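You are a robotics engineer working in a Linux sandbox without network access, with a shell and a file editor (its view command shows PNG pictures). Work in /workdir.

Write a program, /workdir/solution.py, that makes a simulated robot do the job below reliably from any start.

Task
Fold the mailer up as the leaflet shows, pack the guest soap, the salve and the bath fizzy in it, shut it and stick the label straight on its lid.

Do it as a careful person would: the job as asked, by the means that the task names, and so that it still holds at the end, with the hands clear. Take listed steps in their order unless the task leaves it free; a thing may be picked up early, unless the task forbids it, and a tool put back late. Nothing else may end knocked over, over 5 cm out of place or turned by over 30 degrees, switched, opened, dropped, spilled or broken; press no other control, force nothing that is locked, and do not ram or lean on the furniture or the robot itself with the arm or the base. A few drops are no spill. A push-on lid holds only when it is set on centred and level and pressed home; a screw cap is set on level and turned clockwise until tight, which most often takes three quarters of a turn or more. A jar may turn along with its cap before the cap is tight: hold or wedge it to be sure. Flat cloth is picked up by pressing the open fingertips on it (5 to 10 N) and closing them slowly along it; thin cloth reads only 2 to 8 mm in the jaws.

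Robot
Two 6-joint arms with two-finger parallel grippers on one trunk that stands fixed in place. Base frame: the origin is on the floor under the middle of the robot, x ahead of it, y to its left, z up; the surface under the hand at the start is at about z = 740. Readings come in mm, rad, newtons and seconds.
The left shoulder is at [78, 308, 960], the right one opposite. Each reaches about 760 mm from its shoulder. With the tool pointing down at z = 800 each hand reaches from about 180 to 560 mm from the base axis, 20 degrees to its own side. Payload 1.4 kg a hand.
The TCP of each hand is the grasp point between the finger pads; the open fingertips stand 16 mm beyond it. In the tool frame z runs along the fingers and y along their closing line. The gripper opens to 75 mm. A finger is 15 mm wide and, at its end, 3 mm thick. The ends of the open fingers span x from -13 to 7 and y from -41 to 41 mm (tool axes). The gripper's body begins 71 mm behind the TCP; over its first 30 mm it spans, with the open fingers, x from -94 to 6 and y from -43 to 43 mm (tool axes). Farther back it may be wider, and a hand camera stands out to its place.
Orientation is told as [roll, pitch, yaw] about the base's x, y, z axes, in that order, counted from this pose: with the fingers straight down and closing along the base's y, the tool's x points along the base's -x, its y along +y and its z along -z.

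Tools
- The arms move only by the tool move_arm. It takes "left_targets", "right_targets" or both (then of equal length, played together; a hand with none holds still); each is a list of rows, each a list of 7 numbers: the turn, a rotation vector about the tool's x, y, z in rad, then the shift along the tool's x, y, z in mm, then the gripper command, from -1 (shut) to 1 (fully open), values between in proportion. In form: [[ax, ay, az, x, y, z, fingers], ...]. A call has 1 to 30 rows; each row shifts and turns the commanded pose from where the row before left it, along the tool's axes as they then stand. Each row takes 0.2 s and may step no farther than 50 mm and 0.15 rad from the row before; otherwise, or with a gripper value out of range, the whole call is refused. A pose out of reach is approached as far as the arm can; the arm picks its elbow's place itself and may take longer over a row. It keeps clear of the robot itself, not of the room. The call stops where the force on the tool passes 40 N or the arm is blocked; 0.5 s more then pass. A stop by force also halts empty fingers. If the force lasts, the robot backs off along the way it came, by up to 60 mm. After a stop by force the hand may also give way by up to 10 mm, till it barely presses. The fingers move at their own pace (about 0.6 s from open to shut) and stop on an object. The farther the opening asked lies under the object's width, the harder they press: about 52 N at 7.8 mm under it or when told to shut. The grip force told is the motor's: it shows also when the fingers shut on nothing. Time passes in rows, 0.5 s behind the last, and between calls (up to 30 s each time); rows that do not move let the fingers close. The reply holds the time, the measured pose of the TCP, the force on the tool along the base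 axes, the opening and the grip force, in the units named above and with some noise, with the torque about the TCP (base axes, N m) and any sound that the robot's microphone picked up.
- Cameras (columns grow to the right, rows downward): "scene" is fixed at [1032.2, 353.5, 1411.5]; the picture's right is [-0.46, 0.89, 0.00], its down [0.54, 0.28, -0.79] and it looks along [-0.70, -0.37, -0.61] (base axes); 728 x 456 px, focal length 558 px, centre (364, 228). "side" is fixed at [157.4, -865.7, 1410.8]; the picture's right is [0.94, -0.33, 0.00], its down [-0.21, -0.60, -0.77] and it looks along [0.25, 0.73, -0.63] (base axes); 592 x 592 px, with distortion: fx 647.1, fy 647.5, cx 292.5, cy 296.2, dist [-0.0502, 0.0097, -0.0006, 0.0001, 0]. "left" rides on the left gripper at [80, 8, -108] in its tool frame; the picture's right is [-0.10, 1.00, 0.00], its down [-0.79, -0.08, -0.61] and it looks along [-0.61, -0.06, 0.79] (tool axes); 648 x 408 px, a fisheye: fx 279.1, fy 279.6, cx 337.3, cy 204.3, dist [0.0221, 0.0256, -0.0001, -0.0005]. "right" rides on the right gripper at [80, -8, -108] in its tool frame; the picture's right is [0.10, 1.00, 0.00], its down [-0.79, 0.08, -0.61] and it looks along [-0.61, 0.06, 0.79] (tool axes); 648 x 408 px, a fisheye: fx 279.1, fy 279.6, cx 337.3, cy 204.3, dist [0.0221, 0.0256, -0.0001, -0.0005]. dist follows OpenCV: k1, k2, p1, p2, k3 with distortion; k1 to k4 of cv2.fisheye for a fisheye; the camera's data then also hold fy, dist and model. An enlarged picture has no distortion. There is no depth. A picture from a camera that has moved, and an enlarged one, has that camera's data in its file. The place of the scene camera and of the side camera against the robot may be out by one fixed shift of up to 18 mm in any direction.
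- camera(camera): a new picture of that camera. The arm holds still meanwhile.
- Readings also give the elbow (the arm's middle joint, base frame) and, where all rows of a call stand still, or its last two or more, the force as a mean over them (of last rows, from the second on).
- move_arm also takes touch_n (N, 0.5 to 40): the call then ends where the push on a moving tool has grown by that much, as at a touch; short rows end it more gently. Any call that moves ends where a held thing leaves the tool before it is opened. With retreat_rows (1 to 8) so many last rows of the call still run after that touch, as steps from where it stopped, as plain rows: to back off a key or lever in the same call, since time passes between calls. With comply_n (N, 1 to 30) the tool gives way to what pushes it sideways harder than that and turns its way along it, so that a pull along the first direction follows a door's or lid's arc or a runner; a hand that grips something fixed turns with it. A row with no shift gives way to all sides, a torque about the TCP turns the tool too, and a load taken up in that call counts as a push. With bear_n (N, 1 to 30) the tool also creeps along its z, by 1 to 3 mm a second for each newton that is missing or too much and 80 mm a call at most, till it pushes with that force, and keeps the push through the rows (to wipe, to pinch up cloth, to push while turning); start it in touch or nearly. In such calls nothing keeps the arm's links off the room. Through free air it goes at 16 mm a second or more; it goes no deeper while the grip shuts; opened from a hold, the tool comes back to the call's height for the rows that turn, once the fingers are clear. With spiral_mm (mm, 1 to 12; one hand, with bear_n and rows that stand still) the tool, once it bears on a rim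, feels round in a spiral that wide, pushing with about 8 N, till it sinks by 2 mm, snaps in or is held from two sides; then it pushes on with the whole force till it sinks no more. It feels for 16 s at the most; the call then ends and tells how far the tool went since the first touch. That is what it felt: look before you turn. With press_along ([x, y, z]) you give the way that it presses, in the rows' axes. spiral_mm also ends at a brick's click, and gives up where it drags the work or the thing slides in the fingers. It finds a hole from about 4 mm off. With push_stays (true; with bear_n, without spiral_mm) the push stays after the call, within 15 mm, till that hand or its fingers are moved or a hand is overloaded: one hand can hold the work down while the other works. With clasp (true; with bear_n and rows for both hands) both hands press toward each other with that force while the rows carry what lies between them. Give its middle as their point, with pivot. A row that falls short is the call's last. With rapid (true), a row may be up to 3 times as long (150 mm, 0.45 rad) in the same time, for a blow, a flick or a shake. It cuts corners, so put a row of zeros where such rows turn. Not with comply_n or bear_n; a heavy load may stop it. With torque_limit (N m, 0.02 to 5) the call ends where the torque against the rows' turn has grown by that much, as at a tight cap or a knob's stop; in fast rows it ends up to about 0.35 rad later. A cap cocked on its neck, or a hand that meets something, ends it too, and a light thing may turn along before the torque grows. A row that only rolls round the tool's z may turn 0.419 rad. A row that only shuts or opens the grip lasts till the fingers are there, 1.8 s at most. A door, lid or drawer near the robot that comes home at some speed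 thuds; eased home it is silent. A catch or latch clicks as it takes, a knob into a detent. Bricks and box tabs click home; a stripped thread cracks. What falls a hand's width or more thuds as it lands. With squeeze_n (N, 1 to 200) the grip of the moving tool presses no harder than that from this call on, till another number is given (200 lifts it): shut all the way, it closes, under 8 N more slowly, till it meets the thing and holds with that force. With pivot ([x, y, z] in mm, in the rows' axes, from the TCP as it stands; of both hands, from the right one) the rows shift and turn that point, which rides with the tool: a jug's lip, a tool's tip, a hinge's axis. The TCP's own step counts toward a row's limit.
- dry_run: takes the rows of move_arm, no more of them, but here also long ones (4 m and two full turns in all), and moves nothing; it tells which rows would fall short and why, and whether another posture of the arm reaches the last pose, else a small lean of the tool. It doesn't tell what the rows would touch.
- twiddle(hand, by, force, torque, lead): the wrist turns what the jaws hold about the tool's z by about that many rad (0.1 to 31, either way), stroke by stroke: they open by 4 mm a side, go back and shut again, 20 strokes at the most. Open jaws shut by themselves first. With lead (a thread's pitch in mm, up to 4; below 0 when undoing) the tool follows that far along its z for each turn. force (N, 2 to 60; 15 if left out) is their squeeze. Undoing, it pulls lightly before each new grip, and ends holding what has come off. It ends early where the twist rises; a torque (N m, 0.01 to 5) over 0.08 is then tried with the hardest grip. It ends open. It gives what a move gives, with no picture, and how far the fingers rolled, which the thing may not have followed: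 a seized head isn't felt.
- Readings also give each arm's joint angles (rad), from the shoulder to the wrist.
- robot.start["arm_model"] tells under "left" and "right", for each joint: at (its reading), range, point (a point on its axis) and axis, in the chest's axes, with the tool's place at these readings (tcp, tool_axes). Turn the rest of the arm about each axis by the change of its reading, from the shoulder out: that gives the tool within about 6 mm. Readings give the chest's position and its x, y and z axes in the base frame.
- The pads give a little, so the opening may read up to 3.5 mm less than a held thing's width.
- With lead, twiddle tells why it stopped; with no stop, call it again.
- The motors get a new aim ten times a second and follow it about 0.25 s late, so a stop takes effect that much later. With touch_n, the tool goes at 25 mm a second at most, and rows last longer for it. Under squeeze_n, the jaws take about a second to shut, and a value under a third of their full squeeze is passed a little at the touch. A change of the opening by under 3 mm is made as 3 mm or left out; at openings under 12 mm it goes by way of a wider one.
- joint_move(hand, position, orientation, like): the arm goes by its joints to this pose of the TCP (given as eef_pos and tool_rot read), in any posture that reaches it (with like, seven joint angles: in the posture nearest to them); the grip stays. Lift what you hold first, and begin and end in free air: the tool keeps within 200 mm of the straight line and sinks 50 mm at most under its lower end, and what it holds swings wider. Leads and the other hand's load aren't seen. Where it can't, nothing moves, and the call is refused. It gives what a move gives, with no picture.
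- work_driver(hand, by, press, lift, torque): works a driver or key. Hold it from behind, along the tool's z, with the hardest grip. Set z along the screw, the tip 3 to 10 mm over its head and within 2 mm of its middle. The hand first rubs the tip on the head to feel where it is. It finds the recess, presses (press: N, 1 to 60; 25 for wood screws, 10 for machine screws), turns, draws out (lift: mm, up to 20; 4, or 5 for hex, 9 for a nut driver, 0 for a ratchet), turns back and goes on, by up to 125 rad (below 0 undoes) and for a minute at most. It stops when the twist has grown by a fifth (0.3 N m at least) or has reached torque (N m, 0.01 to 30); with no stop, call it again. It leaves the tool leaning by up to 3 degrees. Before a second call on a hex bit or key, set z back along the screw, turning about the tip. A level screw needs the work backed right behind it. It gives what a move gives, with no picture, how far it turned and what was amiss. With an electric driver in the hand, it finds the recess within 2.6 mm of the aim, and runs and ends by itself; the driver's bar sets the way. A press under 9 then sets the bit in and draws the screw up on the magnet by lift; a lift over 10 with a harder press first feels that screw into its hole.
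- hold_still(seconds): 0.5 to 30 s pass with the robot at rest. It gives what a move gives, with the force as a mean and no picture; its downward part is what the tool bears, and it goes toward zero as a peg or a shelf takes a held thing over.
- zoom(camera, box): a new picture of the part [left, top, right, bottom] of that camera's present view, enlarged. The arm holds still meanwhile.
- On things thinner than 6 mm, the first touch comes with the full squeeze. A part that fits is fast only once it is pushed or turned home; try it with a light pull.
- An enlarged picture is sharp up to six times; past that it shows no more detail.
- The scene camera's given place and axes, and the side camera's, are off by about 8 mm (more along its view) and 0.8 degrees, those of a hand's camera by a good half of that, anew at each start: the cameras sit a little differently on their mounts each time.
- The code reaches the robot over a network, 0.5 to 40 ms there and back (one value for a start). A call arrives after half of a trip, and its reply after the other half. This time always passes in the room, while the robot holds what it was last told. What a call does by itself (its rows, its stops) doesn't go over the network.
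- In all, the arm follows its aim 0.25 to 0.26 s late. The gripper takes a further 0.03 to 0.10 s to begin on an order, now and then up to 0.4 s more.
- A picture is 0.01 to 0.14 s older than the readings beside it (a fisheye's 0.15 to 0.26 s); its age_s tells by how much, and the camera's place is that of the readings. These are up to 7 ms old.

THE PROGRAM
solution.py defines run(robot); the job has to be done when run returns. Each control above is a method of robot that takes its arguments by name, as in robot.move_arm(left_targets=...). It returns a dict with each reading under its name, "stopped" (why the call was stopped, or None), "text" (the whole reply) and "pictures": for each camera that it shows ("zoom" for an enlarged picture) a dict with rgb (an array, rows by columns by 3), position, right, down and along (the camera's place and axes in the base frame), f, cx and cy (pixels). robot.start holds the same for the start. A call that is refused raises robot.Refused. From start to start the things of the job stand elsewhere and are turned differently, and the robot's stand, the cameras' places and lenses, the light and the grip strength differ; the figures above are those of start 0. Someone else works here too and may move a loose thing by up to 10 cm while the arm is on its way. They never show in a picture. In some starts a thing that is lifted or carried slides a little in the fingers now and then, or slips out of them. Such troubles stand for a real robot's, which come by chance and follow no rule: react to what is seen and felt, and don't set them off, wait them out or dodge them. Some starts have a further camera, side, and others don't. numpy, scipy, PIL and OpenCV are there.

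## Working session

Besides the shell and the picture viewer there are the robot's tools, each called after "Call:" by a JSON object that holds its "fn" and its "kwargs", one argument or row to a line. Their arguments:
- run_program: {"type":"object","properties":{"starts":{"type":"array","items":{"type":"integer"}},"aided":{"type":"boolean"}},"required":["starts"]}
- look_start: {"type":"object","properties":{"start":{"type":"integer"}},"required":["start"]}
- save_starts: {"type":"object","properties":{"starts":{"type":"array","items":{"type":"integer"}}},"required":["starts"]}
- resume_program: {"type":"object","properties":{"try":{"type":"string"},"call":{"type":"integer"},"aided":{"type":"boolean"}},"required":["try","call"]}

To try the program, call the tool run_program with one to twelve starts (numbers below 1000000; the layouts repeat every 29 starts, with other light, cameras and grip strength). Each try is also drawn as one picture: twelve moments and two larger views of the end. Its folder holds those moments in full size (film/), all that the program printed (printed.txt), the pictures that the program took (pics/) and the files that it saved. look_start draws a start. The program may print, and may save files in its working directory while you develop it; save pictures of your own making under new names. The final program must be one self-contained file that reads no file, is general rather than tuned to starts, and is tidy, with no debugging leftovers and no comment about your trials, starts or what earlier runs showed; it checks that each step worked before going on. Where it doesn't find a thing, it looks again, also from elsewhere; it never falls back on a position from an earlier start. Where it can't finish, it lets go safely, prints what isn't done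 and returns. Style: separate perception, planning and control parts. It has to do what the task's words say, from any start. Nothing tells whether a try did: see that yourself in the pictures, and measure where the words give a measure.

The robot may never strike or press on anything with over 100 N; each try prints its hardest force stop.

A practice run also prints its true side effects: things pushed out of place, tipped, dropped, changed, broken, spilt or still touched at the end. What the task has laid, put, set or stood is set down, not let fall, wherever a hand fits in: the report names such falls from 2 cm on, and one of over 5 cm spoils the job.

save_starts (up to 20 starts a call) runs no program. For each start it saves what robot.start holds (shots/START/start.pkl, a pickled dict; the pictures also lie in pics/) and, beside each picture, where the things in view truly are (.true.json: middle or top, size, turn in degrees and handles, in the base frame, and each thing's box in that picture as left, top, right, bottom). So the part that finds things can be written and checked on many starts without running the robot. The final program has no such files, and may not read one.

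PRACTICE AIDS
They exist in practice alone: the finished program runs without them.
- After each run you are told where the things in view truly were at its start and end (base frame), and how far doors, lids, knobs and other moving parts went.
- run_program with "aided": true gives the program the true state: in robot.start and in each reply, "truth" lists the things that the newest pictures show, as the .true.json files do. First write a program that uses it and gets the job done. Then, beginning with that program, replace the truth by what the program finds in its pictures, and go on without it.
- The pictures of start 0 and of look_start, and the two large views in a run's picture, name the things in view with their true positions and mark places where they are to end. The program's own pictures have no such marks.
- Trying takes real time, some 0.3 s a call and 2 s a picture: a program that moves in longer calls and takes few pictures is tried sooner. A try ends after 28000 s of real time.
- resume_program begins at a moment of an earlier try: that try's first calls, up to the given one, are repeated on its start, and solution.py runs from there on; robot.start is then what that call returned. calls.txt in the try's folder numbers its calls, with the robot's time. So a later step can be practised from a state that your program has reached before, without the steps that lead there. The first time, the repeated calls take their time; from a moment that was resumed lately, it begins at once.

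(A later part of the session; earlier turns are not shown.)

View /workdir/tmp/m.png

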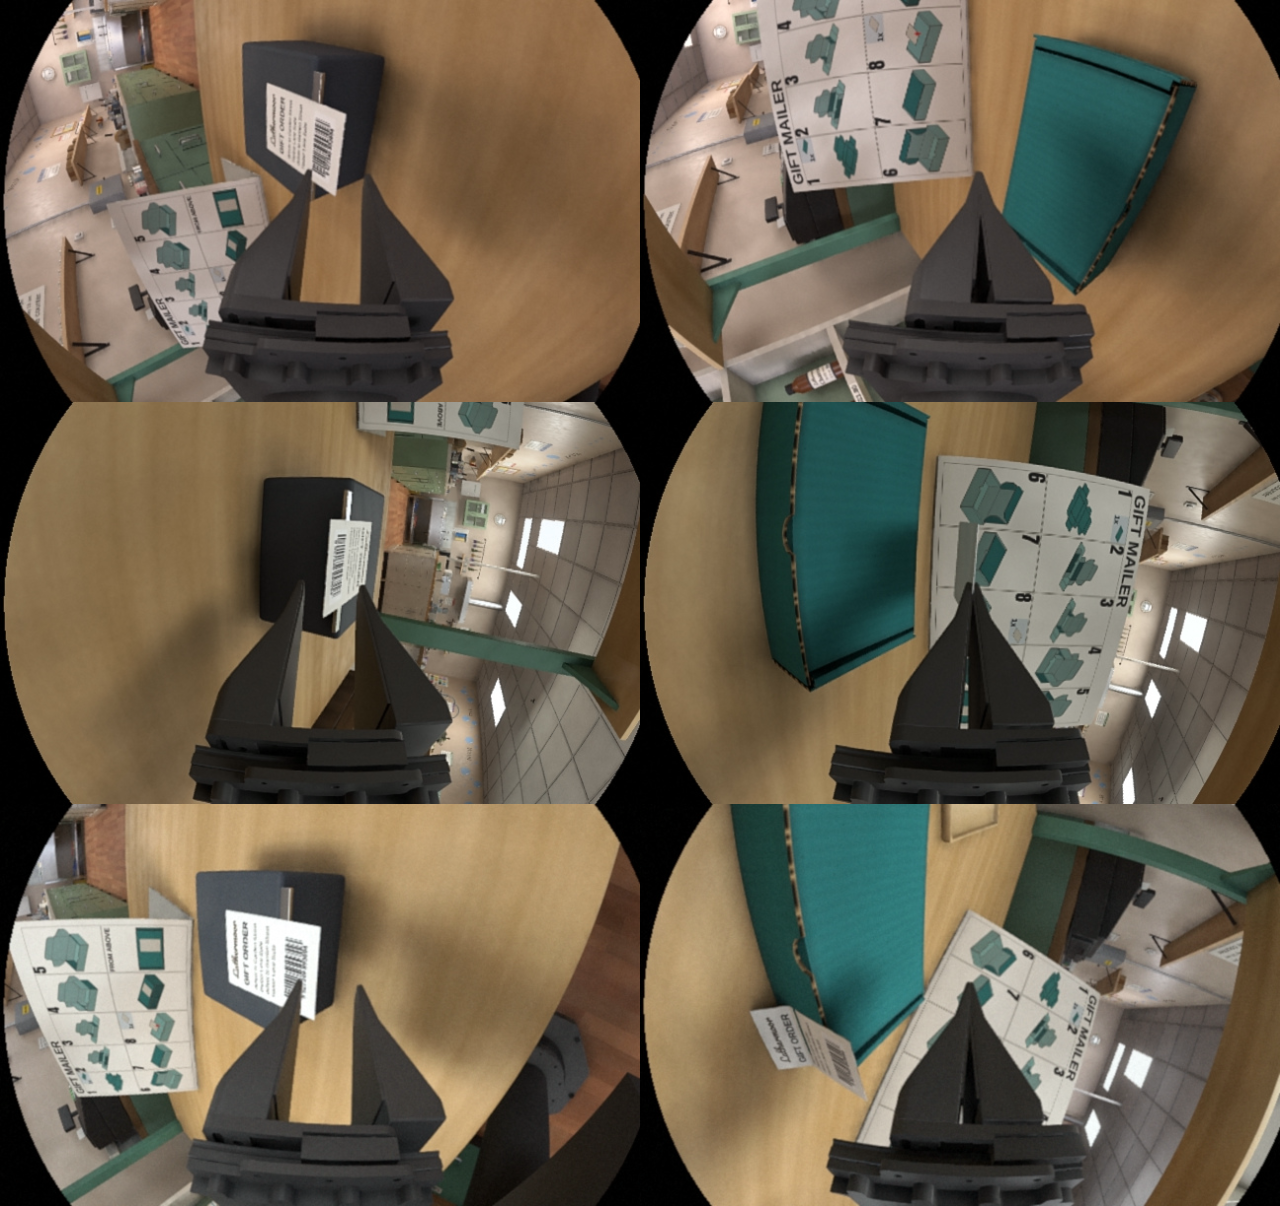

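```bash
cd /workdir && cat exp/all.py; sed -i "s/'taken','stops so far'/'taken','head','stops so far'/" exp/dev.py; cat > exp/l1.py <<'E'

def run(robot):
    job=begin(robot); go=Worker.go
    def slow(job,hand,stroke,*a,**k):
        if sys._getframe(1).f_code.co_name!='peel_label': return go(job,hand,stroke,*a,**k)
        ims=[]
        for step in stroke[:4]+[stroke[3].but((0,0,10))]+stroke[4:]:
            try: go(job,hand,[step])
            except Blocked as e: say(e)
            v=job.look('right'); status(job,'w',['right'])
            ims.append(cv2.resize(v.rgb[40:260,210:450],None,fx=2,fy=2))
        ims.append(ims[0]*0)
        cv2.imwrite('seq.png',np.clip(np.vstack([np.hstack(ims[:4]),np.hstack(ims[4:])])[:,:,::-1],0,255).astype(np.uint8))
        raise Until
    Worker.go=slow
    steps(job)
E
python build.py exp/l1.py runs/113_start57/ck_stick_label.pkl
```

```text
def run(robot): steps(begin(robot))
resume at call 559
```

Call:
{"fn": "resume_program", "kwargs": {
  "try": "113_start57",
  "call": 559,
  "aided": true
}}

```text
start 57: the program ran to its end; ended at 866 s after 33 calls; force stops 0; side effects: none; picture: runs/114_start57/film.png
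truly, at the start (base frame, mm): mailer middle [275.0, -7.0, 741.0], turned -92.0 degrees; guest soap middle [546.0, 341.0, 757.0], turned -68.0 degrees; mailer inside top [279.0, -8.0, 743.0], turned -92.0 degrees; salve middle [469.0, 350.0, 756.0], turned -76.0 degrees; bath fizzy middle [446.0, 272.0, 756.0], turned 109.0 degrees; label middle [443.0, -452.0, 815.0], turned -93.0 degrees; body lotion bottle middle [267.0, 614.0, 842.0], turned 1.0 degrees; body lotion bottle middle [149.0, 616.0, 842.0], turned 0.0 degrees; body lotion bottle middle [210.0, 656.0, 842.0], turned 7.0 degrees; body wash bottle middle [268.0, 618.0, 1155.0], turned -3.0 degrees; body lotion bottle middle [327.0, 656.0, 842.0], turned 4.0 degrees; body lotion bottle middle [384.0, 611.0, 842.0], turned -2.0 degrees; body wash bottle middle [149.0, 617.0, 1155.0], turned 3.0 degrees; mailer right outer wall middle [270.0, -135.0, 741.0], turned to -0.0 degrees (shut 90.0, open 0.0); mailer front wall middle [190.0, -4.0, 741.0], turned to 0.0 degrees (shut 90.0, open 0.0); mailer back wall middle [361.0, -11.0, 741.0], turned to -0.0 degrees (shut 90.0, open 0.0)
truly, at the end (base frame, mm): mailer middle [385.0, -2.0, 741.0], turned -91.0 degrees; guest soap middle [392.0, -2.0, 755.0], turned 179.0 degrees; mailer inside top [389.0, -2.0, 743.0], turned -91.0 degrees; salve middle [392.0, 52.0, 754.0], turned -137.0 degrees; bath fizzy middle [390.0, -55.0, 754.0], turned 121.0 degrees; label middle [444.0, -452.0, 815.0], turned -93.0 degrees; label feeder middle [481.0, -454.0, 777.0], turned -93.0 degrees; mailer left wall top middle [387.0, 93.0, 800.0], turned to 81.0 degrees (shut 90.0, open 0.0); gift order tray middle [494.0, 323.0, 747.0], turned -71.0 degrees; mailer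 left front ear middle [355.0, 93.0, 770.0], turned to 89.5 degrees (shut 90.0, open 0.0); mailer left outer wall middle [387.0, 96.0, 771.0], turned to 89.6 degrees (shut 90.0, open 0.0); mailer left inner wall middle [387.0, 89.0, 772.0], turned to 98.2 degrees (shut 90.0, open 0.0); mailer left lid wing middle [387.0, 85.0, 776.0], turned to 89.0 degrees (shut 90.0, open 0.0); mailer left back ear middle [418.0, 92.0, 769.0], turned to 89.5 degrees (shut 90.0, open 0.0); body lotion bottle middle [267.0, 614.0, 842.0], turned 1.0 degrees; body wash bottle middle [268.0, 618.0, 1155.0], turned -3.0 degrees
truly, parts that move: mailer right outer wall turns from 90 (shut) to 0 (open) degrees: -0 at the start, -2.8 to 90.4 on the way, 89.6 at the end; mailer front wall turns from 90 (shut) to 0 (open) degrees: 0 at the start, 0 to 95.1 on the way, 89.1 at the end; mailer back wall turns from 90 (shut) to 0 (open) degrees: -0 at the start, -0 to 92.5 on the way, 91.3 at the end; mailer right inner wall turns from 90 (shut) to 0 (open) degrees: 0 at the start, -0.6 to 109.4 on the way, 98.8 at the end; mailer left inner wall turns from 90 (shut) to 0 (open) degrees: 0 at the start, -1.1 to 109.4 on the way, 98.2 at the end; mailer right wall top turns from 90 (shut) to 0 (open) degrees: 0 at the start, -1 to 96.3 on the way, 80.3 at the end; mailer left wall top turns from 90 (shut) to 0 (open) degrees: 0 at the start, -1.6 to 99.1 on the way, 81 at the end; mailer left outer wall turns from 90 (shut) to 0 (open) degrees: -0 at the start, -5.2 to 90.4 on the way, 89.6 at the end
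```

```bash
cd /workdir && d=$(ls -d runs/114*); grep -a ' w ' $d/log.txt; cp $d/seq.png tmp/m.png; python build.py exp/l1.py runs/113_start52/ck_stick_label.pkl
```

```text
#574 t853 w R(445,3,91) F(-1,0,3) g28.2 |  | off -2,1,-0 z0 tilt0
#577 t855 w R(446,37,81) F(-1,-5,3) g28.2 |  | off -2,1,-0 z0 tilt0
#580 t857 w R(446,41,90) F(0,0,-3) g0.0 |  | off -2,1,-0 z0 tilt0
#583 t859 w R(446,41,90) F(0,-1,-4) g0.0 |  | off -2,1,-0 z0 tilt0
#586 t861 w R(447,41,99) F(0,-0,-4) g0.0 |  | off -2,1,-0 z0 tilt0
#589 t863 w R(446,41,114) F(2,2,-4) g0.0 |  | off -2,1,-0 z0 tilt0
#592 t866 w R(445,36,164) F(-0,1,-4) g0.0 |  | off -2,1,-0 z0 tilt0
resume at call 555
```

View /workdir/tmp/m.png

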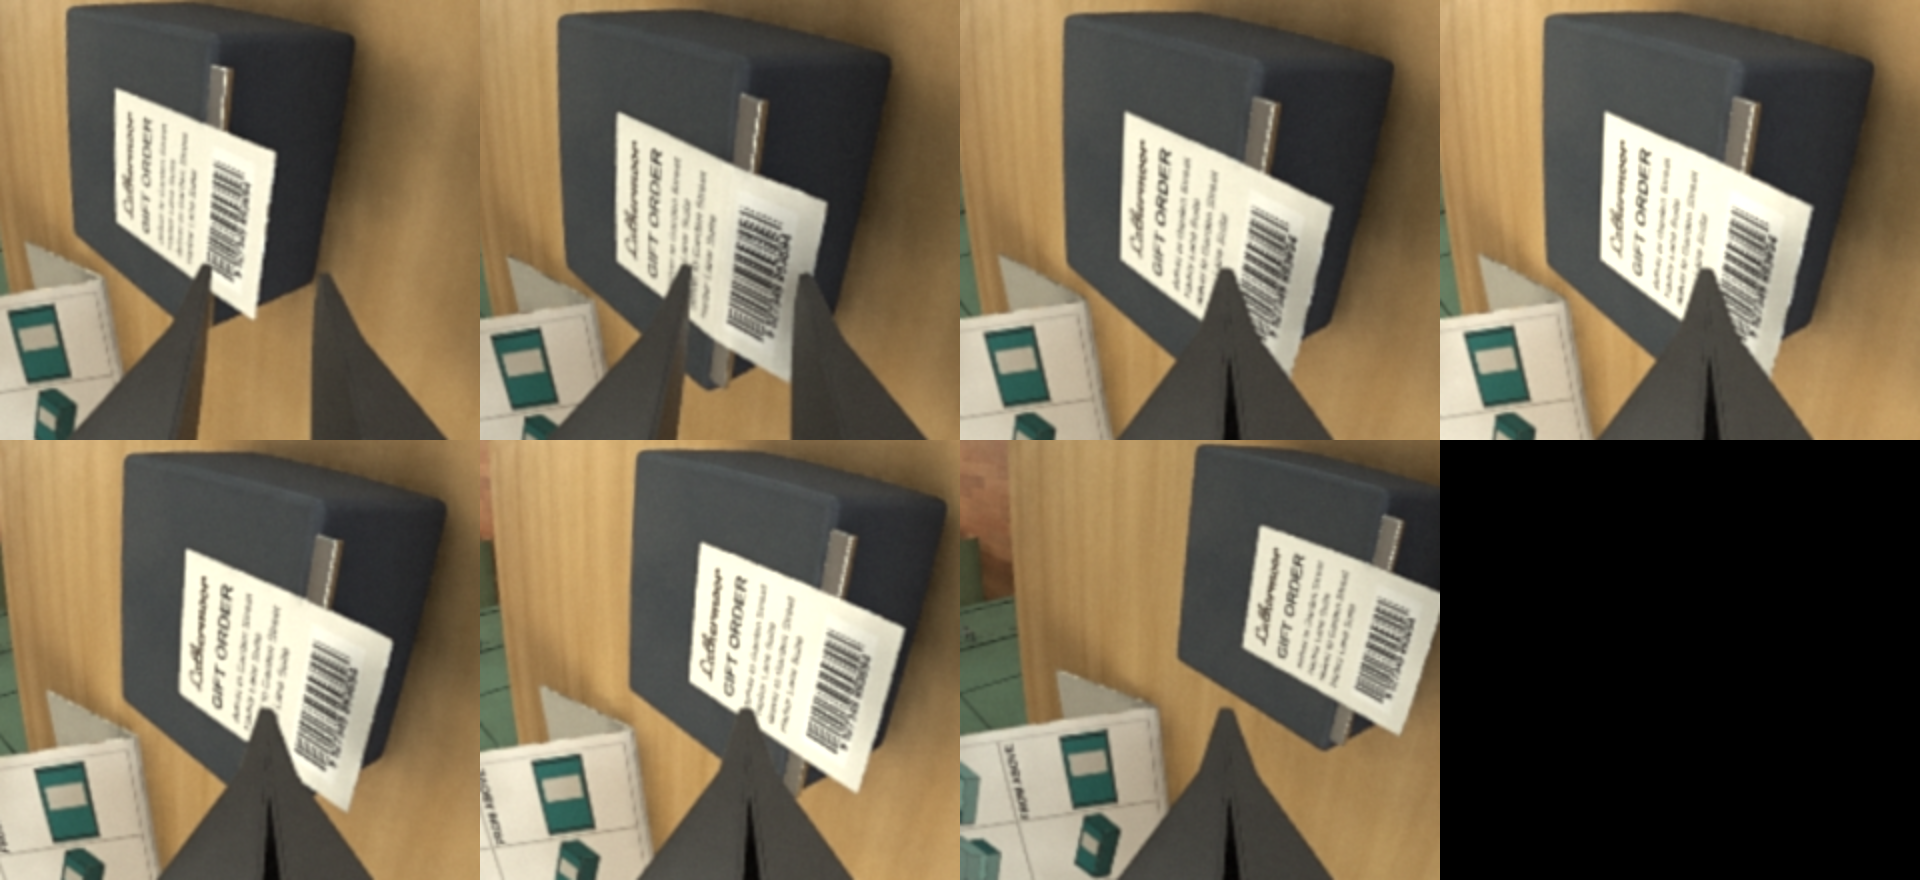

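Call:
{"fn": "resume_program", "kwargs": {
  "try": "113_start52",
  "call": 555,
  "aided": true
}}

```text
start 52: the program ran to its end; ended at 871 s after 35 calls; force stops 1, the hardest at 56 N; side effects: wj label is still touched; picture: runs/115_start52/film.png
truly, at the start (base frame, mm): mailer middle [333.0, -32.0, 741.0], turned -76.0 degrees; guest soap middle [529.0, 332.0, 757.0], turned 48.0 degrees; mailer inside top [337.0, -31.0, 743.0], turned -76.0 degrees; salve middle [554.0, 259.0, 756.0], turned 40.0 degrees; bath fizzy middle [634.0, 272.0, 756.0], turned -135.0 degrees; label middle [389.0, -414.0, 815.0], turned -85.0 degrees; mailer front wall middle [251.0, -52.0, 741.0], turned to 0.0 degrees (shut 90.0, open 0.0); mailer left inner wall middle [286.0, 154.0, 741.0], turned to 0.0 degrees (shut 90.0, open 0.0); mailer right front ear middle [281.0, -168.0, 741.0], turned to -0.0 degrees (shut 90.0, open 0.0); mailer left back ear middle [385.0, 105.0, 741.0], turned to 0.0 degrees (shut 90.0, open 0.0); mailer left wall top middle [294.0, 123.0, 741.0], turned to 0.0 degrees (shut 90.0, open 0.0); mailer right outer wall middle [365.0, -155.0, 741.0], turned to -0.0 degrees (shut 90.0, open 0.0); mailer left front ear middle [222.0, 64.0, 741.0], turned to -0.0 degrees (shut 90.0, open 0.0); mailer left lid wing middle [472.0, 115.0, 741.0], turned to 0.0 degrees (shut 90.0, open 0.0); mailer left outer wall middle [302.0, 92.0, 741.0], turned to -0.0 degrees (shut 90.0, open 0.0); mailer right wall top middle [372.0, -186.0, 741.0], turned to 0.0 degrees (shut 90.0, open 0.0)
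truly, at the end (base frame, mm): mailer middle [383.0, -8.0, 741.0], turned -92.0 degrees; guest soap middle [387.0, -7.0, 755.0], turned -1.0 degrees; mailer inside top [387.0, -8.0, 743.0], turned -92.0 degrees; salve middle [388.0, 46.0, 754.0], turned 52.0 degrees; bath fizzy middle [386.0, -57.0, 754.0], turned 132.0 degrees; label middle [374.0, -416.0, 874.0], turned -86.0 degrees; label feeder middle [427.0, -411.0, 777.0], turned -85.0 degrees; mailer left wall top middle [386.0, 87.0, 800.0], turned to 80.8 degrees (shut 90.0, open 0.0); mailer left front ear middle [354.0, 88.0, 770.0], turned to 89.5 degrees (shut 90.0, open 0.0); mailer left outer wall middle [386.0, 91.0, 771.0], turned to 89.6 degrees (shut 90.0, open 0.0); mailer left inner wall middle [386.0, 84.0, 772.0], turned to 98.4 degrees (shut 90.0, open 0.0); mailer left lid wing middle [386.0, 79.0, 776.0], turned to 90.2 degrees (shut 90.0, open 0.0); mailer right wall top middle [379.0, -103.0, 800.0], turned to 79.7 degrees (shut 90.0, open 0.0); mailer left back ear middle [417.0, 86.0, 769.0], turned to 89.5 degrees (shut 90.0, open 0.0); mailer right outer wall middle [379.0, -106.0, 771.0], turned to 89.6 degrees (shut 90.0, open 0.0); mailer right front ear middle [347.0, -102.0, 770.0], turned to 89.5 degrees (shut 90.0, open 0.0)
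truly, parts that move: mailer front wall turns from 90 (shut) to 0 (open) degrees: 0 at the start, 0 to 95.9 on the way, 89.1 at the end; mailer left inner wall turns from 90 (shut) to 0 (open) degrees: 0 at the start, -1.2 to 110.3 on the way, 98.4 at the end; mailer right front ear turns from 90 (shut) to 0 (open) degrees: -0 at the start, -0 to 153.1 on the way, 89.5 at the end; mailer left back ear turns from 90 (shut) to 0 (open) degrees: 0 at the start, 0 to 126.8 on the way, 89.5 at the end; mailer left wall top turns from 90 (shut) to 0 (open) degrees: 0 at the start, -1.7 to 98.6 on the way, 80.8 at the end; mailer right outer wall turns from 90 (shut) to 0 (open) degrees: -0 at the start, -5 to 90.4 on the way, 89.6 at the end; mailer left front ear turns from 90 (shut) to 0 (open) degrees: -0 at the start, -0 to 142.2 on the way, 89.5 at the end; mailer left lid wing turns from 90 (shut) to 0 (open) degrees: 0 at the start, 0 to 166.5 on the way, 90.2 at the end
```

```bash
cd /workdir && d=$(ls -d runs/115*); grep -a ' w \|!!' $d/log.txt | cut -c1-150; python tmp/mm.py 1 1400 $d/seq.png; cat > tmp/a2.py <<'E'
import glob,re
from collections import Counter
C=Counter()
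for d in sorted(glob.glob('runs/1[01]*_start*')+glob.glob('runs/09[3-9]*_start*')):
    try: L=open(d+'/log.txt',errors='ignore').read().split('\n')
    except: continue
    i=[k for k,l in enumerate(L) if 'sight_thing' in l]
    if not i: continue
    i=i[0]; h=re.findall(r'\((-?\d+), (-?\d+), (\d+)\)',L[i-3]); g=re.findall(r' g([\d.]+)',L[i+1])
    C[(h[0] if h else None,g[0] if g else 'stop')]+=1
for k in sorted(C,key=str): print(k,C[k],end='; ')
E
python tmp/a2.py | tr -d "'"
```

```text
#571 t858 w R(408,-40,85) F(2,3,-2) g28.1 |  | off -1,0,0 z0 tilt0
#574 t860 w R(403,-7,77) F(0,-5,2) g28.1 |  | off -1,0,0 z0 tilt0
   !![575] stopped in row 1 (right hand): the force on the tool passed its limit at 56 N (the readings are from after the stop); the commanded pose is
#577 t862 w R(405,-1,86) F(-1,-2,5) g0.3 |  | off -1,0,0 z0 tilt0
#581 t864 w R(404,-2,87) F(-0,2,-3) g0.3 |  | off -1,0,0 z0 tilt0
#584 t866 w R(403,-3,95) F(-1,0,-3) g0.3 |  | off -1,0,0 z0 tilt0
#587 t868 w R(402,-4,110) F(0,-0,-4) g0.3 |  | off -1,0,0 z0 tilt0
#590 t871 w R(405,-9,160) F(0,0,-4) g0.3 |  | off -1,0,0 z0 tilt0
((24, -10, 0), 0.2) 1; ((24, -10, 0), 0.3) 4; ((24, -10, 0), 0.4) 1; ((24, -20, 0), 0.0) 2; ((24, -20, 0), 0.2) 3; ((24, -20, 0), 0.3) 7; ((24, -20, 0), 0.4) 3; ((24, -30, 0), 0.2) 2; ((24, -30, 0), 0.3) 3; ((24, -30, 0), 0.4) 2; ((24, 0, 0), 0.0) 1; ((24, 0, 0), 0.2) 6; ((24, 0, 0), 0.3) 5; ((24, 0, 0), 0.4) 1; ((24, 10, 180), 0.3) 2; ((24, 10, 180), 0.4) 1; ((24, 20, 180), 0.2) 1; ((24, 20, 180), 0.3) 4; ((24, 20, 180), 0.4) 1; ((24, 30, 180), 0.2) 2; ((24, 30, 180), 0.3) 2; ((24, 30, 180), 0.4) 1; ((30, -10, 0), 0.2) 1; ((30, -20, 0), 0.4) 1; ((30, -30, 0), 0.3) 2; ((30, -30, 0), 0.4) 2; ((30, 0, 0), 0.2) 2; ((30, 10, 180), 0.2) 2; ((30, 10, 180), 0.3) 1; ((30, 30, 180), 0.2)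 2; ((30, 30, 180), 0.4) 1; ((36, -30, 0), 0.3) 1; ((36, 10, 180), 0.2) 1; ((36, 10, 180), 0.4) 1; ((36, 30, 180), 0.2) 6; ((36, 30, 180), 0.3) 1; ((42, 0, 0), 0.0) 1; ((42, 0, 0), 28.2) 1; ((42, 10, 180), 0.3) 1; ((48, -10, 0), 0.3) 1; ((48, -20, 0), 0.3) 1; ((54, -10, 0), 0.3) 1; ((54, -10, 0), 28.1) 1; ((54, -10, 0), stop) 1; ((54, -30, 0), 0.2) 2; ((54, -30, 0), 0.3) 2; 
```

View /workdir/tmp/m.png

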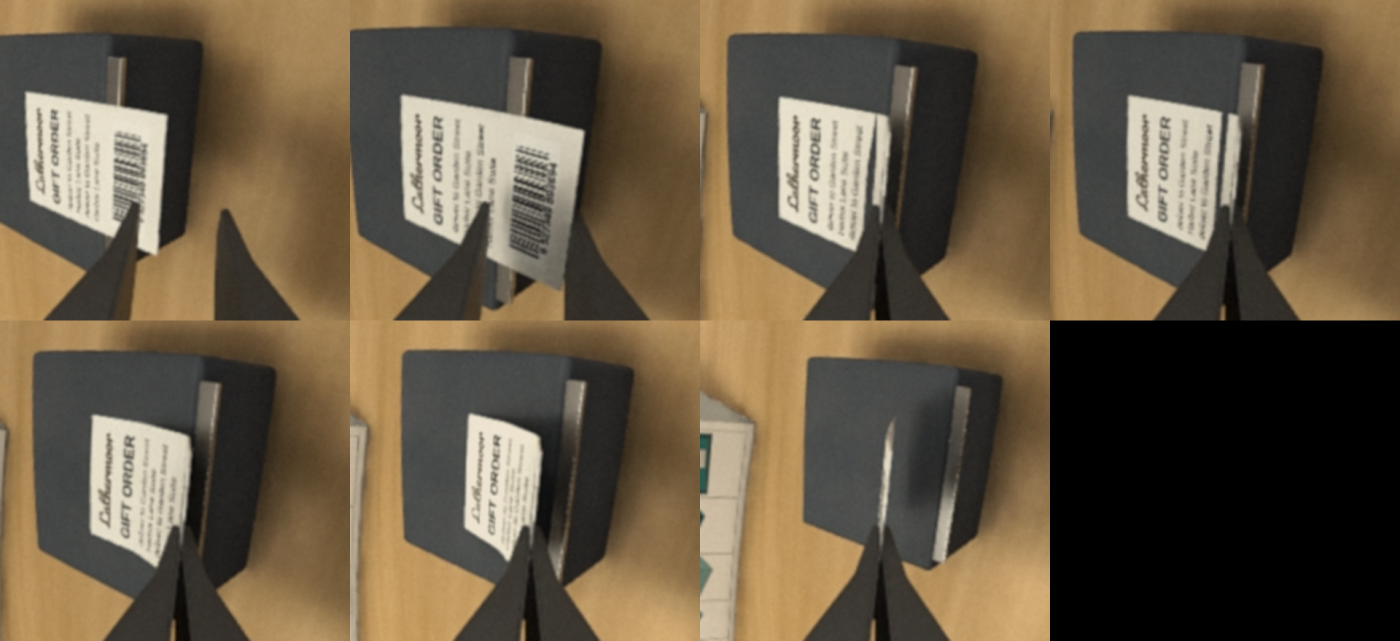

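```bash
cd /workdir && sed -n 1,63p src/32_things.py; sed -n '/^def find_label/,/^def find_leaflet/p' src/32_things.py; grep -h -A6 "^def moved\|^def climb" src/*.py | head -40; ls runs/*/views.pkl | wc -l; df -h . | tail -1
```

```text
def rim(corners, z, step=12.0):
    """Points along a level polygon, so close that a fisheye doesn't bend the lines between them."""
    corners = np.asarray(corners, float)
    points = np.vstack([np.linspace(a, b, 1 + int(np.linalg.norm(b - a) / step), endpoint=False)
                        for a, b in zip(corners, np.roll(corners, -1, 0))])
    return np.c_[points, np.full(len(points), z)]


def rectangle(x, y):
    return [(x, y), (-x, y), (-x, -y), (x, -y)]


class Silhouette:
    """Tells how well a body, given as rims, covers what has its colours in some pictures."""

    def __init__(self, views, colours):
        self.views = [(view, view.evidence(*colours)) for view in views]

    def covered(self, rims):
        points, ends = np.vstack(rims), np.cumsum([len(points) for points in rims])[:-1]
        for view, evidence in self.views:
            mask = np.zeros(evidence.shape, np.uint8)
            for pixels in np.split(np.round(16 * view.pixels(points)).astype(np.int32), ends):
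                cv2.fillPoly(mask, [pixels], 1, shift=4)
            yield evidence[mask.view(bool)]

    def score(self, rims):
        return sum(values.sum() for values in self.covered(rims))

    def share(self, rims):
        """How much of what the body covers, but for what hides it, has its colours."""
        values = np.concatenate(list(self.covered(rims)))
        return (values > 0).sum() / max(np.count_nonzero(values), len(values) / 3, 100)


def climb(merit, start, steps, halvings=4):
    """The top of a function, found by steps along each axis that get ever shorter."""
    best, top = np.array(start, float), merit(np.array(start, float))
    for scale in 0.5 ** np.arange(halvings + 1):
        origin = None
        while origin is not best:
            origin = best
            for step in [*np.diag(steps), *-np.diag(steps), None]:
                trial = 2 * best - origin if step is None else best + scale * step
                value = merit(trial)
                if value > top:
                    best, top = trial, value
    return best


def moved(frame, x, y, turn, rise=0.0, tilt=0.0):
    return frame @ pose((x, y, rise), rotation(np.radians([tilt, 0, turn])))


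DISC = arc(0, 0, 24, 0, 345, 24)
LABEL = [rim(rectangle(30, 45), 0)]
# For each thing: its colours and those round it, its rims, and the steps by which it may be `moved`.
LOOKS = {"guest soap": (("pink cream white pale grey", "wood"), [rim(rectangle(35, 24), z) for z in range(0, 25, 3)], (8, 8, 8)),
         "salve": (("white pale grey", "wood"), [rim(DISC, 22)], (8, 8, 0)),
         "bath fizzy": (("green", "wood"), [rim(DISC, z) for z in range(1, 23, 3)], (8, 8, 0)),
         "label": (("white", "wood pale grey black"), LABEL, (8, 8, 8)),
         "loose label": (("white pale", "wood teal"), LABEL, (6, 6, 6))}

def find_label(views):
    guess = find_shape(views, ("white", "pale grey black"), lambda points: box_distance(points, 0, (30, 45)), LABEL_HEIGHT,
                       range(-150, -29, 10), lambda points: box_distance(points[..., :2], (465, -425), (265, 225)) < 0)
    frame = fit_thing(views, "label", guess @ pose((0, 0, LABEL_HEIGHT)))
    return {} if frame is None else {"label": frame}


def find_table_edge(views, blank):
    """The x at which the table begins: most pictures show bright wood behind it and something darker before it."""
    near = apply(blank, mailer_points({}))[:, 0].min()
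    grid, votes = table_grid(4)[:55, 120:235] + (near - 120, 0, 0), 0.0
    for view in views:
        pixels = view.pixels(grid)
        bright, kind = (sample(image, pixels) for image in (view.rgb[..., 1], view.evidence("wood", "teal")))
        open_to_view = view.shows(pixels) & (kind > -0.1)
        votes += ((bright[4:] > 1.3 * bright[:-4]) & (kind[4:] > 0.9) & open_to_view[:-4] & open_to_view[4:]).sum(1)
    return grid[2 + ndimage.gaussian_filter1d(votes, 1.5).argmax(), 0, 0]


def find_leaflet(views, blank):
def climb(merit, start, steps, halvings=4):
    """The top of a function, found by steps along each axis that get ever shorter."""
    best, top = np.array(start, float), merit(np.array(start, float))
    for scale in 0.5 ** np.arange(halvings + 1):
        origin = None
        while origin is not best:
            origin = best
--
def moved(frame, x, y, turn, rise=0.0, tilt=0.0):
    return frame @ pose((x, y, rise), rotation(np.radians([tilt, 0, turn])))


DISC = arc(0, 0, 24, 0, 345, 24)
LABEL = [rim(rectangle(30, 45), 0)]
# For each thing: its colours and those round it, its rims, and the steps by which it may be `moved`.
198
/dev/vda        252G   20G   63G  24% /
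```

```bash
cd /workdir && cat > tmp/a3.py <<'E'
from vw import *
out={}
for d in sorted(glob.glob('runs/*/views.pkl')):
    if int(d[5:8])<93 or int(d[5:8])>113: continue
    got=[]
    with open(d,'rb') as f:
        while True:
            try: x=pickle.load(f)
            except Exception: break
            if x['tag']=='peel_label' and x['cam']=='right' and not got: got.append(x)
            if x['tag']=='fetch_label' and len(got)==1 and x['cam']=='right': got.append(x)
            if x['tag']=='fetch_label' and len(got)==2 and x['cam']=='left' and not x['obs']: got.append(x)
    if got: out[d.split('/')[1]]=got
pickle.dump(out,open('tmp/peel.pkl','wb')); print(len(out))
E
./py tmp/a3.py; grep -n -A12 "def evidence\|^def sample\|^def teal_borders" src/30_view.py | cut -d- -f2- | head -60
```

```text
79:    def evidence(self, inside, outside):
        """1 where a pixel has a colour of the thing, -1 where it has one of its background."""
        return np.isin(self.colours, inside.split()).astype(np.float32) - np.isin(self.colours, outside.split())


84:def sample(image, pixels):
    """Interpolated values of an image at a two-dimensional array of pixels."""
    pixels = np.asarray(pixels, np.float32)
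    return cv2.remap(image, pixels[..., 0], pixels[..., 1], cv2.INTER_LINEAR)


def is_wood(rgb):
    red, green, blue = np.moveaxis(rgb, -1, 0)
    return (red > 1.25 * blue) & (red > 1.03 * green) & (green > 1.05 * blue) & (red > 45)


def white_balance(view):
    """The gains that give the wooden table its usual colour in a camera's pictures."""
-
173:def teal_borders(view, width=9):
    """Subpixel points, with their normals, where teal card ends against so many pixels of wood or cut edge."""
    image = cv2.GaussianBlur(view.rgb, (0, 0), 0.6)
    teal = (view.colours == "teal").astype(np.uint8)
    contours = [c[:, 0] for c in cv2.findContours(teal, cv2.RETR_LIST, cv2.CHAIN_APPROX_NONE)[0]
                if len(c) > 30]
    if not contours:
        return np.zeros((2, 0, 2))
    points = np.vstack(contours)
    slope = np.stack(np.gradient(cv2.GaussianBlur(teal.astype(np.float32), (0, 0), 1.5))[::-1], -1)
    normals = -unit(slope[points[:, 1], points[:, 0]])
    steps = np.arange(-4, width + 0.1, 0.5)
    colours = sample(image, points[:, None] + steps[:, None] * normals[:, None])Traceback (most recent call last):
  File "/workdir/tmp/a3.py", line 4, in <module>
    if int(d[5:8])<93 or int(d[5:8])>113: continue
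       ~~~^^^^^^^^
ValueError: invalid literal for int() with base 10: '00R'
```

```bash
cd /workdir && sed -i "s/if int(d\[5:8\])<93 or int(d\[5:8\])>113/if not '093'<=d[5:8]<='113'/" tmp/a3.py && ./py tmp/a3.py; cat > tmp/a4.py <<'E'
from vw import *
P=pickle.load(open('tmp/peel.pkl','rb'))
def edge_fit(view,guess):
    pts=rim(rectangle(30,45),0,5); steps=np.roll(pts,-1,0)-pts; pts=pts+steps/2; out=unit(np.cross(steps,(0,0,1)))
    bright=view.rgb[...,2].copy(); x=np.zeros(5)
    def shape(x): return apply(moved(guess,*x[:4]),pts+np.clip(-pts[:,1:2]-20,0,None)/25*(0,0,-1.5-x[4]))
    for reach in (6,3,2):
        px=view.pixels(shape(x)); n=unit(view.pixels(shape(x)+steps@guess[:3,:3].T/10)-px)[:,::-1]*(-1,1)
        n*=np.sign(((view.pixels(shape(x)+out@guess[:3,:3].T)-px)*n).sum(1))[:,None]
        s=np.arange(-reach,reach+.1,.25); g=sample(bright,px[:,None]+(s[:,None]-.75)*n[:,None])-sample(bright,px[:,None]+(s[:,None]+.75)*n[:,None])
        t=px+s[g.argmax(1)][:,None]*n; w=g.max(1)>0.4*np.median(g.max(1))
        f=lambda x:np.r_[((view.pixels(shape(x))-t)*n).sum(1)*w,x/(15,15,5,15,1)]
        x=least_squares(f,x,loss='cauchy',f_scale=.5).x
    return moved(guess,*x[:4]),x[4],np.median(abs(f(x)))
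def sil(view,guess):
    s=Silhouette([view],LOOKS['label'][0]); ray=unit((guess-view.pose)[:3,3])
    F=lambda c:pose(c[3]*ray)@moved(guess,*c[:3])
    return F(climb(lambda c:s.score([apply(F(c),LABEL[0])]),np.zeros(4),(2,2,2,8)))
if __name__=='__main__':
  ims=[];R=[]
  for k,xs in P.items():
    v=decode(xs[:1])['right']; t=tr([v],'label'); T=v.gauge@on_table(*t)@pose((0,0,75))
    a=fit_thing([v],'label',T)
    if a is None: print(k,None); continue
    old=sight_thing(v,'label',T); e,dr,res=edge_fit(v,a); s=sil(v,a); ray=unit((a-v.pose)[:3,3])
    d=lambda F:(inverse(old)@F)[:3,3]
    R.append([(e-old)[:3,3]@ray,(s-old)[:3,3]@ray,dr,res,k,d(e),xs[1]['tips']['right'][1] if len(xs)>1 else None])
  R.sort(key=lambda r:r[0]); A=np.array([r[:4] for r in R]); print(A.mean(0),A.std(0),np.std(A[:,0]-A[:,1]))
  for r in R[:8]+R[-10:]+[r for r in R if r[-1]==0]: print(np.array(r[:4]),*r[4:])
E
./py tmp/a4.py
```

```text
89
[-1.6 -2.3 -0.3  0.1] [2.  3.2 0.3 0.1] 2.5496816620681892
[-5.4 -5.5 -0.1  0.2] 111_start151 [-0.5 -4.8  2.7] 0.3
[-5.3 -3.7 -0.6  0.2] 100_start64 [-0.8 -4.7  2.4] 0.2
[ -5.2 -10.5   0.6   0.2] 109_start94 [-2.3 -3.9  4.1] 0.4
[-5.2 -6.5 -0.8  0.1] 113_start152 [-1.4 -4.7  1.9] 0.3
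[-4.7 -4.6 -0.9  0.2] 106_start93 [-0.9 -4.2  1.8] 0.3
[-4.4 -4.6 -0.5  0.1] 109_start122 [-0.7 -4.   1.9] 0.4
[-4.3 -5.1 -0.6  0.1] 093_start34 [ 1.7 -3.7  1.4] 0.0
[-4.2 -4.3 -0.1  0. ] 106_start65 [-2.2 -3.4  2.9] 0.3
[ 0.8  1.8 -0.4  0. ] 106_start88 [-0.   0.9 -0.1] 0.2
[ 0.9 -2.1 -0.4  0. ] 106_start76 [-0.  1. -0.] 0.3
[ 1.   3.2 -0.1  0.1] 095_start30 [-0.3  1.2  0.4] 0.2
[ 1.1  3.6 -0.3  0. ] 106_start95 [0.3 1.4 0.4] 0.2
[ 1.3 -2.7 -0.3  0.1] 111_start135 [-0.4  1.3 -0.1] 0.2
[1.3 0.9 0.1 0.1] 095_start48 [-1.   1.5  0.7] 0.0
[ 1.6  0.2 -0.4  0. ] 113_start57 [-0.4  1.4 -0.7] 0.0
[ 2.3  1.3 -0.1  0. ] 113_start49 [-0.5  2.3 -0.1] 0.3
[ 3.1 -2.4 -0.3  0.2] 113_start86 [-0.2  3.1 -0.5] 0.3
[ 4.8  3.2 -0.1  0.1] 093_start41 [ 0.5  5.  -0.1] 0.3
[-4.3 -5.1 -0.6  0.1] 093_start34 [ 1.7 -3.7  1.4] 0.0
[-2.5 -2.  -0.5  0.1] 113_start52 [ 0.8 -1.4  2. ] 0.0
[-1.4 -2.5  0.1  0. ] 093_start19 [-0.4 -0.9  1.6] 0.0
[1.3 0.9 0.1 0.1] 095_start48 [-1.   1.5  0.7] 0.0
[ 1.6  0.2 -0.4  0. ] 113_start57 [-0.4  1.4 -0.7] 0.0
```

```bash
cd /workdir && cat > tmp/a5.py <<'E'
from a4 import *
for r in ('114_start57','115_start52'):
    V=[]
    with open(f'runs/{r}/views.pkl','rb') as f:
        while True:
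            try: x=pickle.load(f)
            except Exception: break
            if x['cam']=='right': V.append(decode([x])['right'])
    V=V[-8:]; t=tr(V,'label'); T=V[0].gauge@on_table(*t)@pose((0,0,75)); e0=edge_fit(V[0],fit_thing(V[:1],'label',T))[0]
    print(r,(inverse(T)@e0)[:3,3])
    for i,v in enumerate(V[:5]):
        e,dr,res=edge_fit(v,e0); tip,g=v.tips['right']; L=inverse(e)@tip
        print((inverse(e0)@e)[:3,3],round(dr,1),round(res,2),'fingers',apply(L,np.array([(0,-g/2,0),(0,g/2,0)])).ravel(),L[:3,2].round(2))
E
cp tmp/a4.py a4.py; ./py tmp/a5.py; sed -n 1,60p src/40_plan.py; grep -n -A12 "^def finger_edges" src/*.py | cut -d- -f3-
```

```text
114_start57 [-2.5  1.4 -0.7]
[-0.1  0.1 -0.1] -0.3 0.03 fingers [  1.2 -52.5  29.9   1.4 -71.4   9. ] [ 0.   0.7 -0.7]
[ 1.3 -0.7 -0.2] -0.4 0.06 fingers [  1.  -53.5  27.    1.3 -72.6   6.2] [ 0.   0.7 -0.7]
[-0.5  0.9 -0.4] 2.0 0.25 fingers [  1.9 -20.5  17.2   2.1 -39.7  -3.5] [ 0.   0.7 -0.7]
[-0.2  0.9  0.4] -1.0 0.05 fingers [  2.  -26.8  14.9   2.  -26.8  14.9] [ 0.   0.7 -0.7]
[-0.1  0.8  0.5] -1.1 0.05 fingers [  2.  -26.7  14.8   2.  -26.7  14.8] [ 0.   0.7 -0.7]
115_start52 [-0.5 -2.3  1.5]
[ 0.1 -0.2  0.2] -0.7 0.02 fingers [ -0.7 -48.3  17.5  -1.  -71.1   1. ] [ 0.2  0.6 -0.8]
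[-0.   0.5  0.3] -0.4 0.05 fingers [ -3.3 -49.1  16.6  -3.4 -71.9   0.1] [ 0.2  0.6 -0.8]
[0.8 0.4 0.2] -2.8 0.07 fingers [ -5.5 -15.7   8.3  -5.5 -38.7  -8. ] [ 0.2  0.6 -0.8]
[ 2.4  1.9 -1.2] 0.0 0.02 fingers [ -4.3 -22.5  10.9  -4.3 -22.8  10.7] [ 0.2  0.6 -0.8]
[1.8 1.  0.1] 0.0 0.02 fingers [ -4.3 -22.6  10.4  -4.3 -22.8  10.2] [ 0.2  0.6 -0.8]
# ======================================================================================
# Planning
# ======================================================================================

OVERFOLD = 142.0    # card that is held this far over springs back to nearly square
HELD_BACK_WALL = 86.5   # any lower and its ears are too high for the side walls, higher and its flaps are in their way
TUCKED_LID = 60.0   # a lid that is this far down has its tuck behind the front wall
SETTING_TIME = 5.0  # s for which a crease is held bent
DRAG_EXCESS = 1.15  # fingertips creep on the card that they drag
THRUST = 12.0       # N against a cut edge, so that friction can lift it
ELBOW_ROOM = 25.0   # what an arm keeps free around it on its way
FORK = 40.0         # opening of a hand that has one finger under a panel and one over it


def sprung_back(degrees):
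    """Where a crease comes to rest after it was held at this angle."""
    return 0.61 * degrees - 3.5


def grip(position, heading=-90.0, lean=(0.0, 0.0)):
    """A fingertip pose.

    With the fingers straight down, `heading` is the direction (degrees from X) in which the
    camera stands out; the hand is then leant over its tips by `lean` degrees towards X and Y.
    """
    upright = np.array([[cosd(heading), sind(heading), 0], [sind(heading), -cosd(heading), 0],
                        [0, 0, -1]]).T
    return pose(position, rotation(np.radians([-lean[1], lean[0], 0])) @ upright)


def rest_pose(hand):
    return grip((290, -SIDE[hand] * 310, TABLE_Z + 220), 180)


def survey_poses(hand, blank):
    """Varied poses from which a hand's camera sees most of the flat blank."""
    side = SIDE[hand]
    x, y, _ = apply(blank, (0, 30, 0))
    frame = on_table(np.clip(x, 320, 420), y, -90)
    wishes = [(0, 30, 150, 0, (0, 0)), (60, 20, 105, 0, (40, 0)), (90, -10, 105, 60, (35, -10)),
              (0, -10, 115, 110, (10, 10)), (-40, 10, 105, 50, (-15, 0)), (0, 40, 110, 10, (0, -25)),
              (90, 30, 105, -50, (15, -10)), (60, 0, 110, -30, (20, 20)), (-30, 10, 105, 20, (30, 10))]
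    poses = []
    for aside, ahead, up, turn, lean in wishes:
        for back in range(0, 200, 20):
            wish = frame @ grip((side * (aside + back), ahead - 0.6 * back, up), -90 + side * turn,
                                (side * lean[0], lean[1]))
            if joint_margin(hand, wish) > 0.2:
                poses.append(wish)
                break
    return poses


def facing_pose(room, frame, obstacles):
    """A pose from which the left hand's camera looks at the upper face of something in the other hand."""
    def option(bearing, elevation, distance):
        aside = np.array([cosd(bearing), sind(bearing)])
        camera = frame[:3, 3] + distance * np.r_[cosd(elevation) * aside, sind(elevation)]
        tip = grip(camera, bearing, (79 - elevation) * aside) @ pose(-CAMERA_FROM_TIP)
        return min(room.space("left", tip, obstacles), 28) - bearing / 5 + elevation / 5 - distance / 20, tip
src/46_goods.py:7:def finger_edges(tip, opening):
    """Points along the edges of both fingers."""
    return apply(tip, np.vstack([(FINGER_EDGES + (0, opening / 2, 0)) * (1, side, 1) for side in (-1, 1)]))


def distance_from_good(points, name, frame):
    local = apply(inverse(frame), points)
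    if name != "guest soap":
        local = np.c_[np.hypot(*local[:, :2].T), np.zeros(len(local)), local[:, 2]]
    return box_distance(local, 0, GOODS[name]).min()


def holding_good(foot, heading, pitch):
```

```bash
cd /workdir && rm a4.py; cp -r src tmp/src_113; cat > tmp/e.py <<'E'
from rep import *
rep('src/47_pack.py','''    around = holding_label(*hold, 28).but((0, 3, -5))
    pinch = holding_label(*hold).but((0, 4, 2))
    return [around.but((0, -35, 8)), around, pinch, pinch, pinch.but((0, 0, 25)), pinch.but((0, -5, 75))]
''','''    """One finger goes well under the label's free end, and the hand rises clear of the feeder before it shuts."""
    pinch, opening = holding_label(*hold).but((0, 4, 2)), 27 / cosd(hold[0])
    around = pinch.but((0, opening / 2 * sind(hold[0]) - 34, 0) - pinch.pose[:3, 3] * (0, 1, 1), opening=opening)
    return [around.but((0, -35, 4)), around, around.but((0, 0, 7)), pinch.but(opening=22), pinch, pinch,
            pinch.but((0, 0, 25)), pinch.but((0, -5, 75))]
''','for step in take_label(hold)[:3:2])','for step in take_label(hold)[:4])',
'''def holding_label(tilt, slant, heading, opening=0.0):''','''def holding_label(tilt, slant, heading):''','Waypoint(spot, heading, (0, -90), opening)','Waypoint(spot, heading, (0, -90))')
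E
PYTHONPATH=. python tmp/e.py; python build.py >/dev/null; ./lg.sh 113 49 shut_lid stick_label | tail -22; cat > tmp/a6.py <<'E'
from vw import *
O=observations('runs/113_start49'); ims=[]
for n,xs in O.items():
    if xs[0]['tag']=='press_lid_home':
        V=decode(xs); B,A=true_state(V); v0=xs[0]; print(n,A)
        ims+=[wire(v,v0['box'],v0['angles']) for v in V.values()]
montage(ims[:4],4,400)
E
./py tmp/a6.py
```

```text
===== shut_lid call 509
#516   observe roll_tuck_in right 385,-9,-89 moved 5,1,1   trim 1,3,2
#517 roll_tuck_in R(36,52,137) F(2,-5,4) g32.1 | lf=88 tuck=146 | off 0,0,1
    held_off 2.3
#519 release_flap L(-90,-22,116) F(2,3,-5) g20.0 | tuck=143 | off 0,0,1
INJECTED lid
#521 swing_lid_down R(34,-23,69) F(3,0,4) g31.6 | tuck=136 lid=71 back=91 
#522 held L(-321,-89,224) F(0,-3,-3) g0.0 R(34,-23,68) F(2,0,5) g31.6 
#523 swing_lid_down R(35,-45,160) F(0,1,-4) g50.0 | tuck=85 lid=41 | off -1,11,2
#524 swing_lid_down R(35,-45,219) F(0,1,-4) g50.0 | off -1,11,2
===== press_lid_home call 525
#530   observe press_lid_home None 396,-8,-87 moved 0,11,2 lid=98(41)  
#531 press_lid_home R(32,-43,58) F(-1,0,24) g0.0 | tuck=104 lid=57 | off 0,12,3
#532 held L(-325,-87,224) F(1,-4,-3) g0.0 R(32,-43,58) F(0,1,24) g0.0 | off 0,12,3
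#533 press_lid_home R(29,-39,168) F(0,0,-2) g0.0 | tuck=85 lid=36 | off 0,12,3
#538   observe press_lid_home None 408,-6,-84 moved -2,11,3 lid=95(36) ERR -2.3,-0.6,0.7 
===== stick_label call 540
525 {'tuck': 84.6, 'lid': 41.0, 'right flap': 91.1, 'right top': 80.9, 'left flap': 88.5, 'front': 89.5, 'right front ear': 89.5, 'right inner': 98.3, 'right outer': 89.6, 'left top': 81.0, 'pitch': 0, 'back': 89.0}
533 {'tuck': 84.7, 'lid': 36.2, 'right flap': 91.1, 'right top': 80.9, 'front': 89.5, 'left flap': 88.5, 'right front ear': 89.5, 'right inner': 98.3, 'right outer': 89.6, 'left top': 81.0, 'pitch': 0, 'back': 89.0}
```

View /workdir/tmp/m.png

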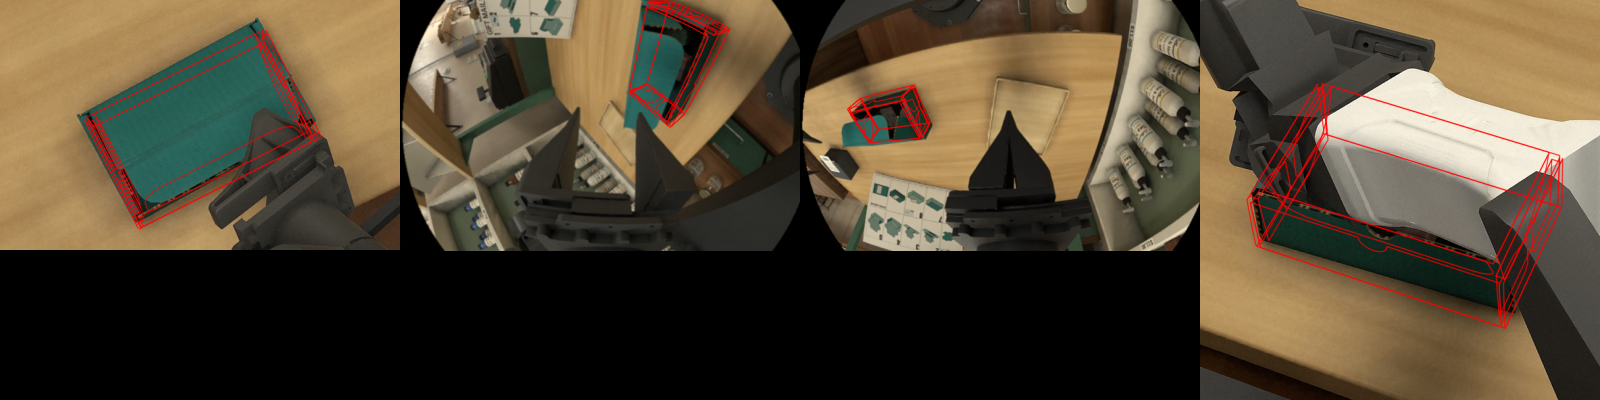

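```bash
cd /workdir && cat > tmp/a7.py <<'E'
from vw import *
for d in sorted(glob.glob('runs/11[23]_*')):
  O=observations(d); out=[]
  for n,xs in O.items():
    if xs[0]['tag']=='press_lid_home':
        V=decode(xs[:len({x['cam'] for x in xs})]); B,A=true_state(V); v0=xs[0]; S=[]
        for st in ({'lid':90,'tuck':115},{'lid':42,'tuck':85}):
            fit=MailerFit(V,v0['box'],v0['angles']|st,()); fit.cover(False); S.append(fit.silhouette.score(fit.body(fit.x)))
        out.append(f"{A.get('lid',-1):.0f}:{S[1]-S[0]:.0f}")
  print(d[5:],*out,end=' | ')
E
./py tmp/a7.py
```

```text
112_start126 91:-6275 91:-6695 | 112_start131 | 112_start148 | 112_start20 91:-13175 91:-15281 | 112_start21 91:-46503 91:-46310 | 112_start22 91:-35359 91:-33110 | 112_start23 91:-49520 91:-42319 | 112_start24 91:-18236 91:-17659 | 112_start25 | 112_start26 48:27441 -1:19167 -1:19055 | 112_start27 91:-22413 91:-23529 | 112_start28 | 113_start152 40:54816 91:-18088 91:-18788 | 113_start49 41:2214 36:6466 | 113_start50 91:-31698 91:-32431 | 113_start51 39:23739 91:-19282 91:-21850 | 113_start52 91:-27458 91:-29580 | 113_start53 91:-15477 91:-17594 | 113_start54 91:-35270 91:-36328 | 113_start55 91:-44751 91:-42439 | 113_start56 91:-34035 91:-34589 | 113_start57 91:-29636 91:-30099 | 113_start83 | 113_start86 41:30762 91:-26623 91:-29504 | 
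```

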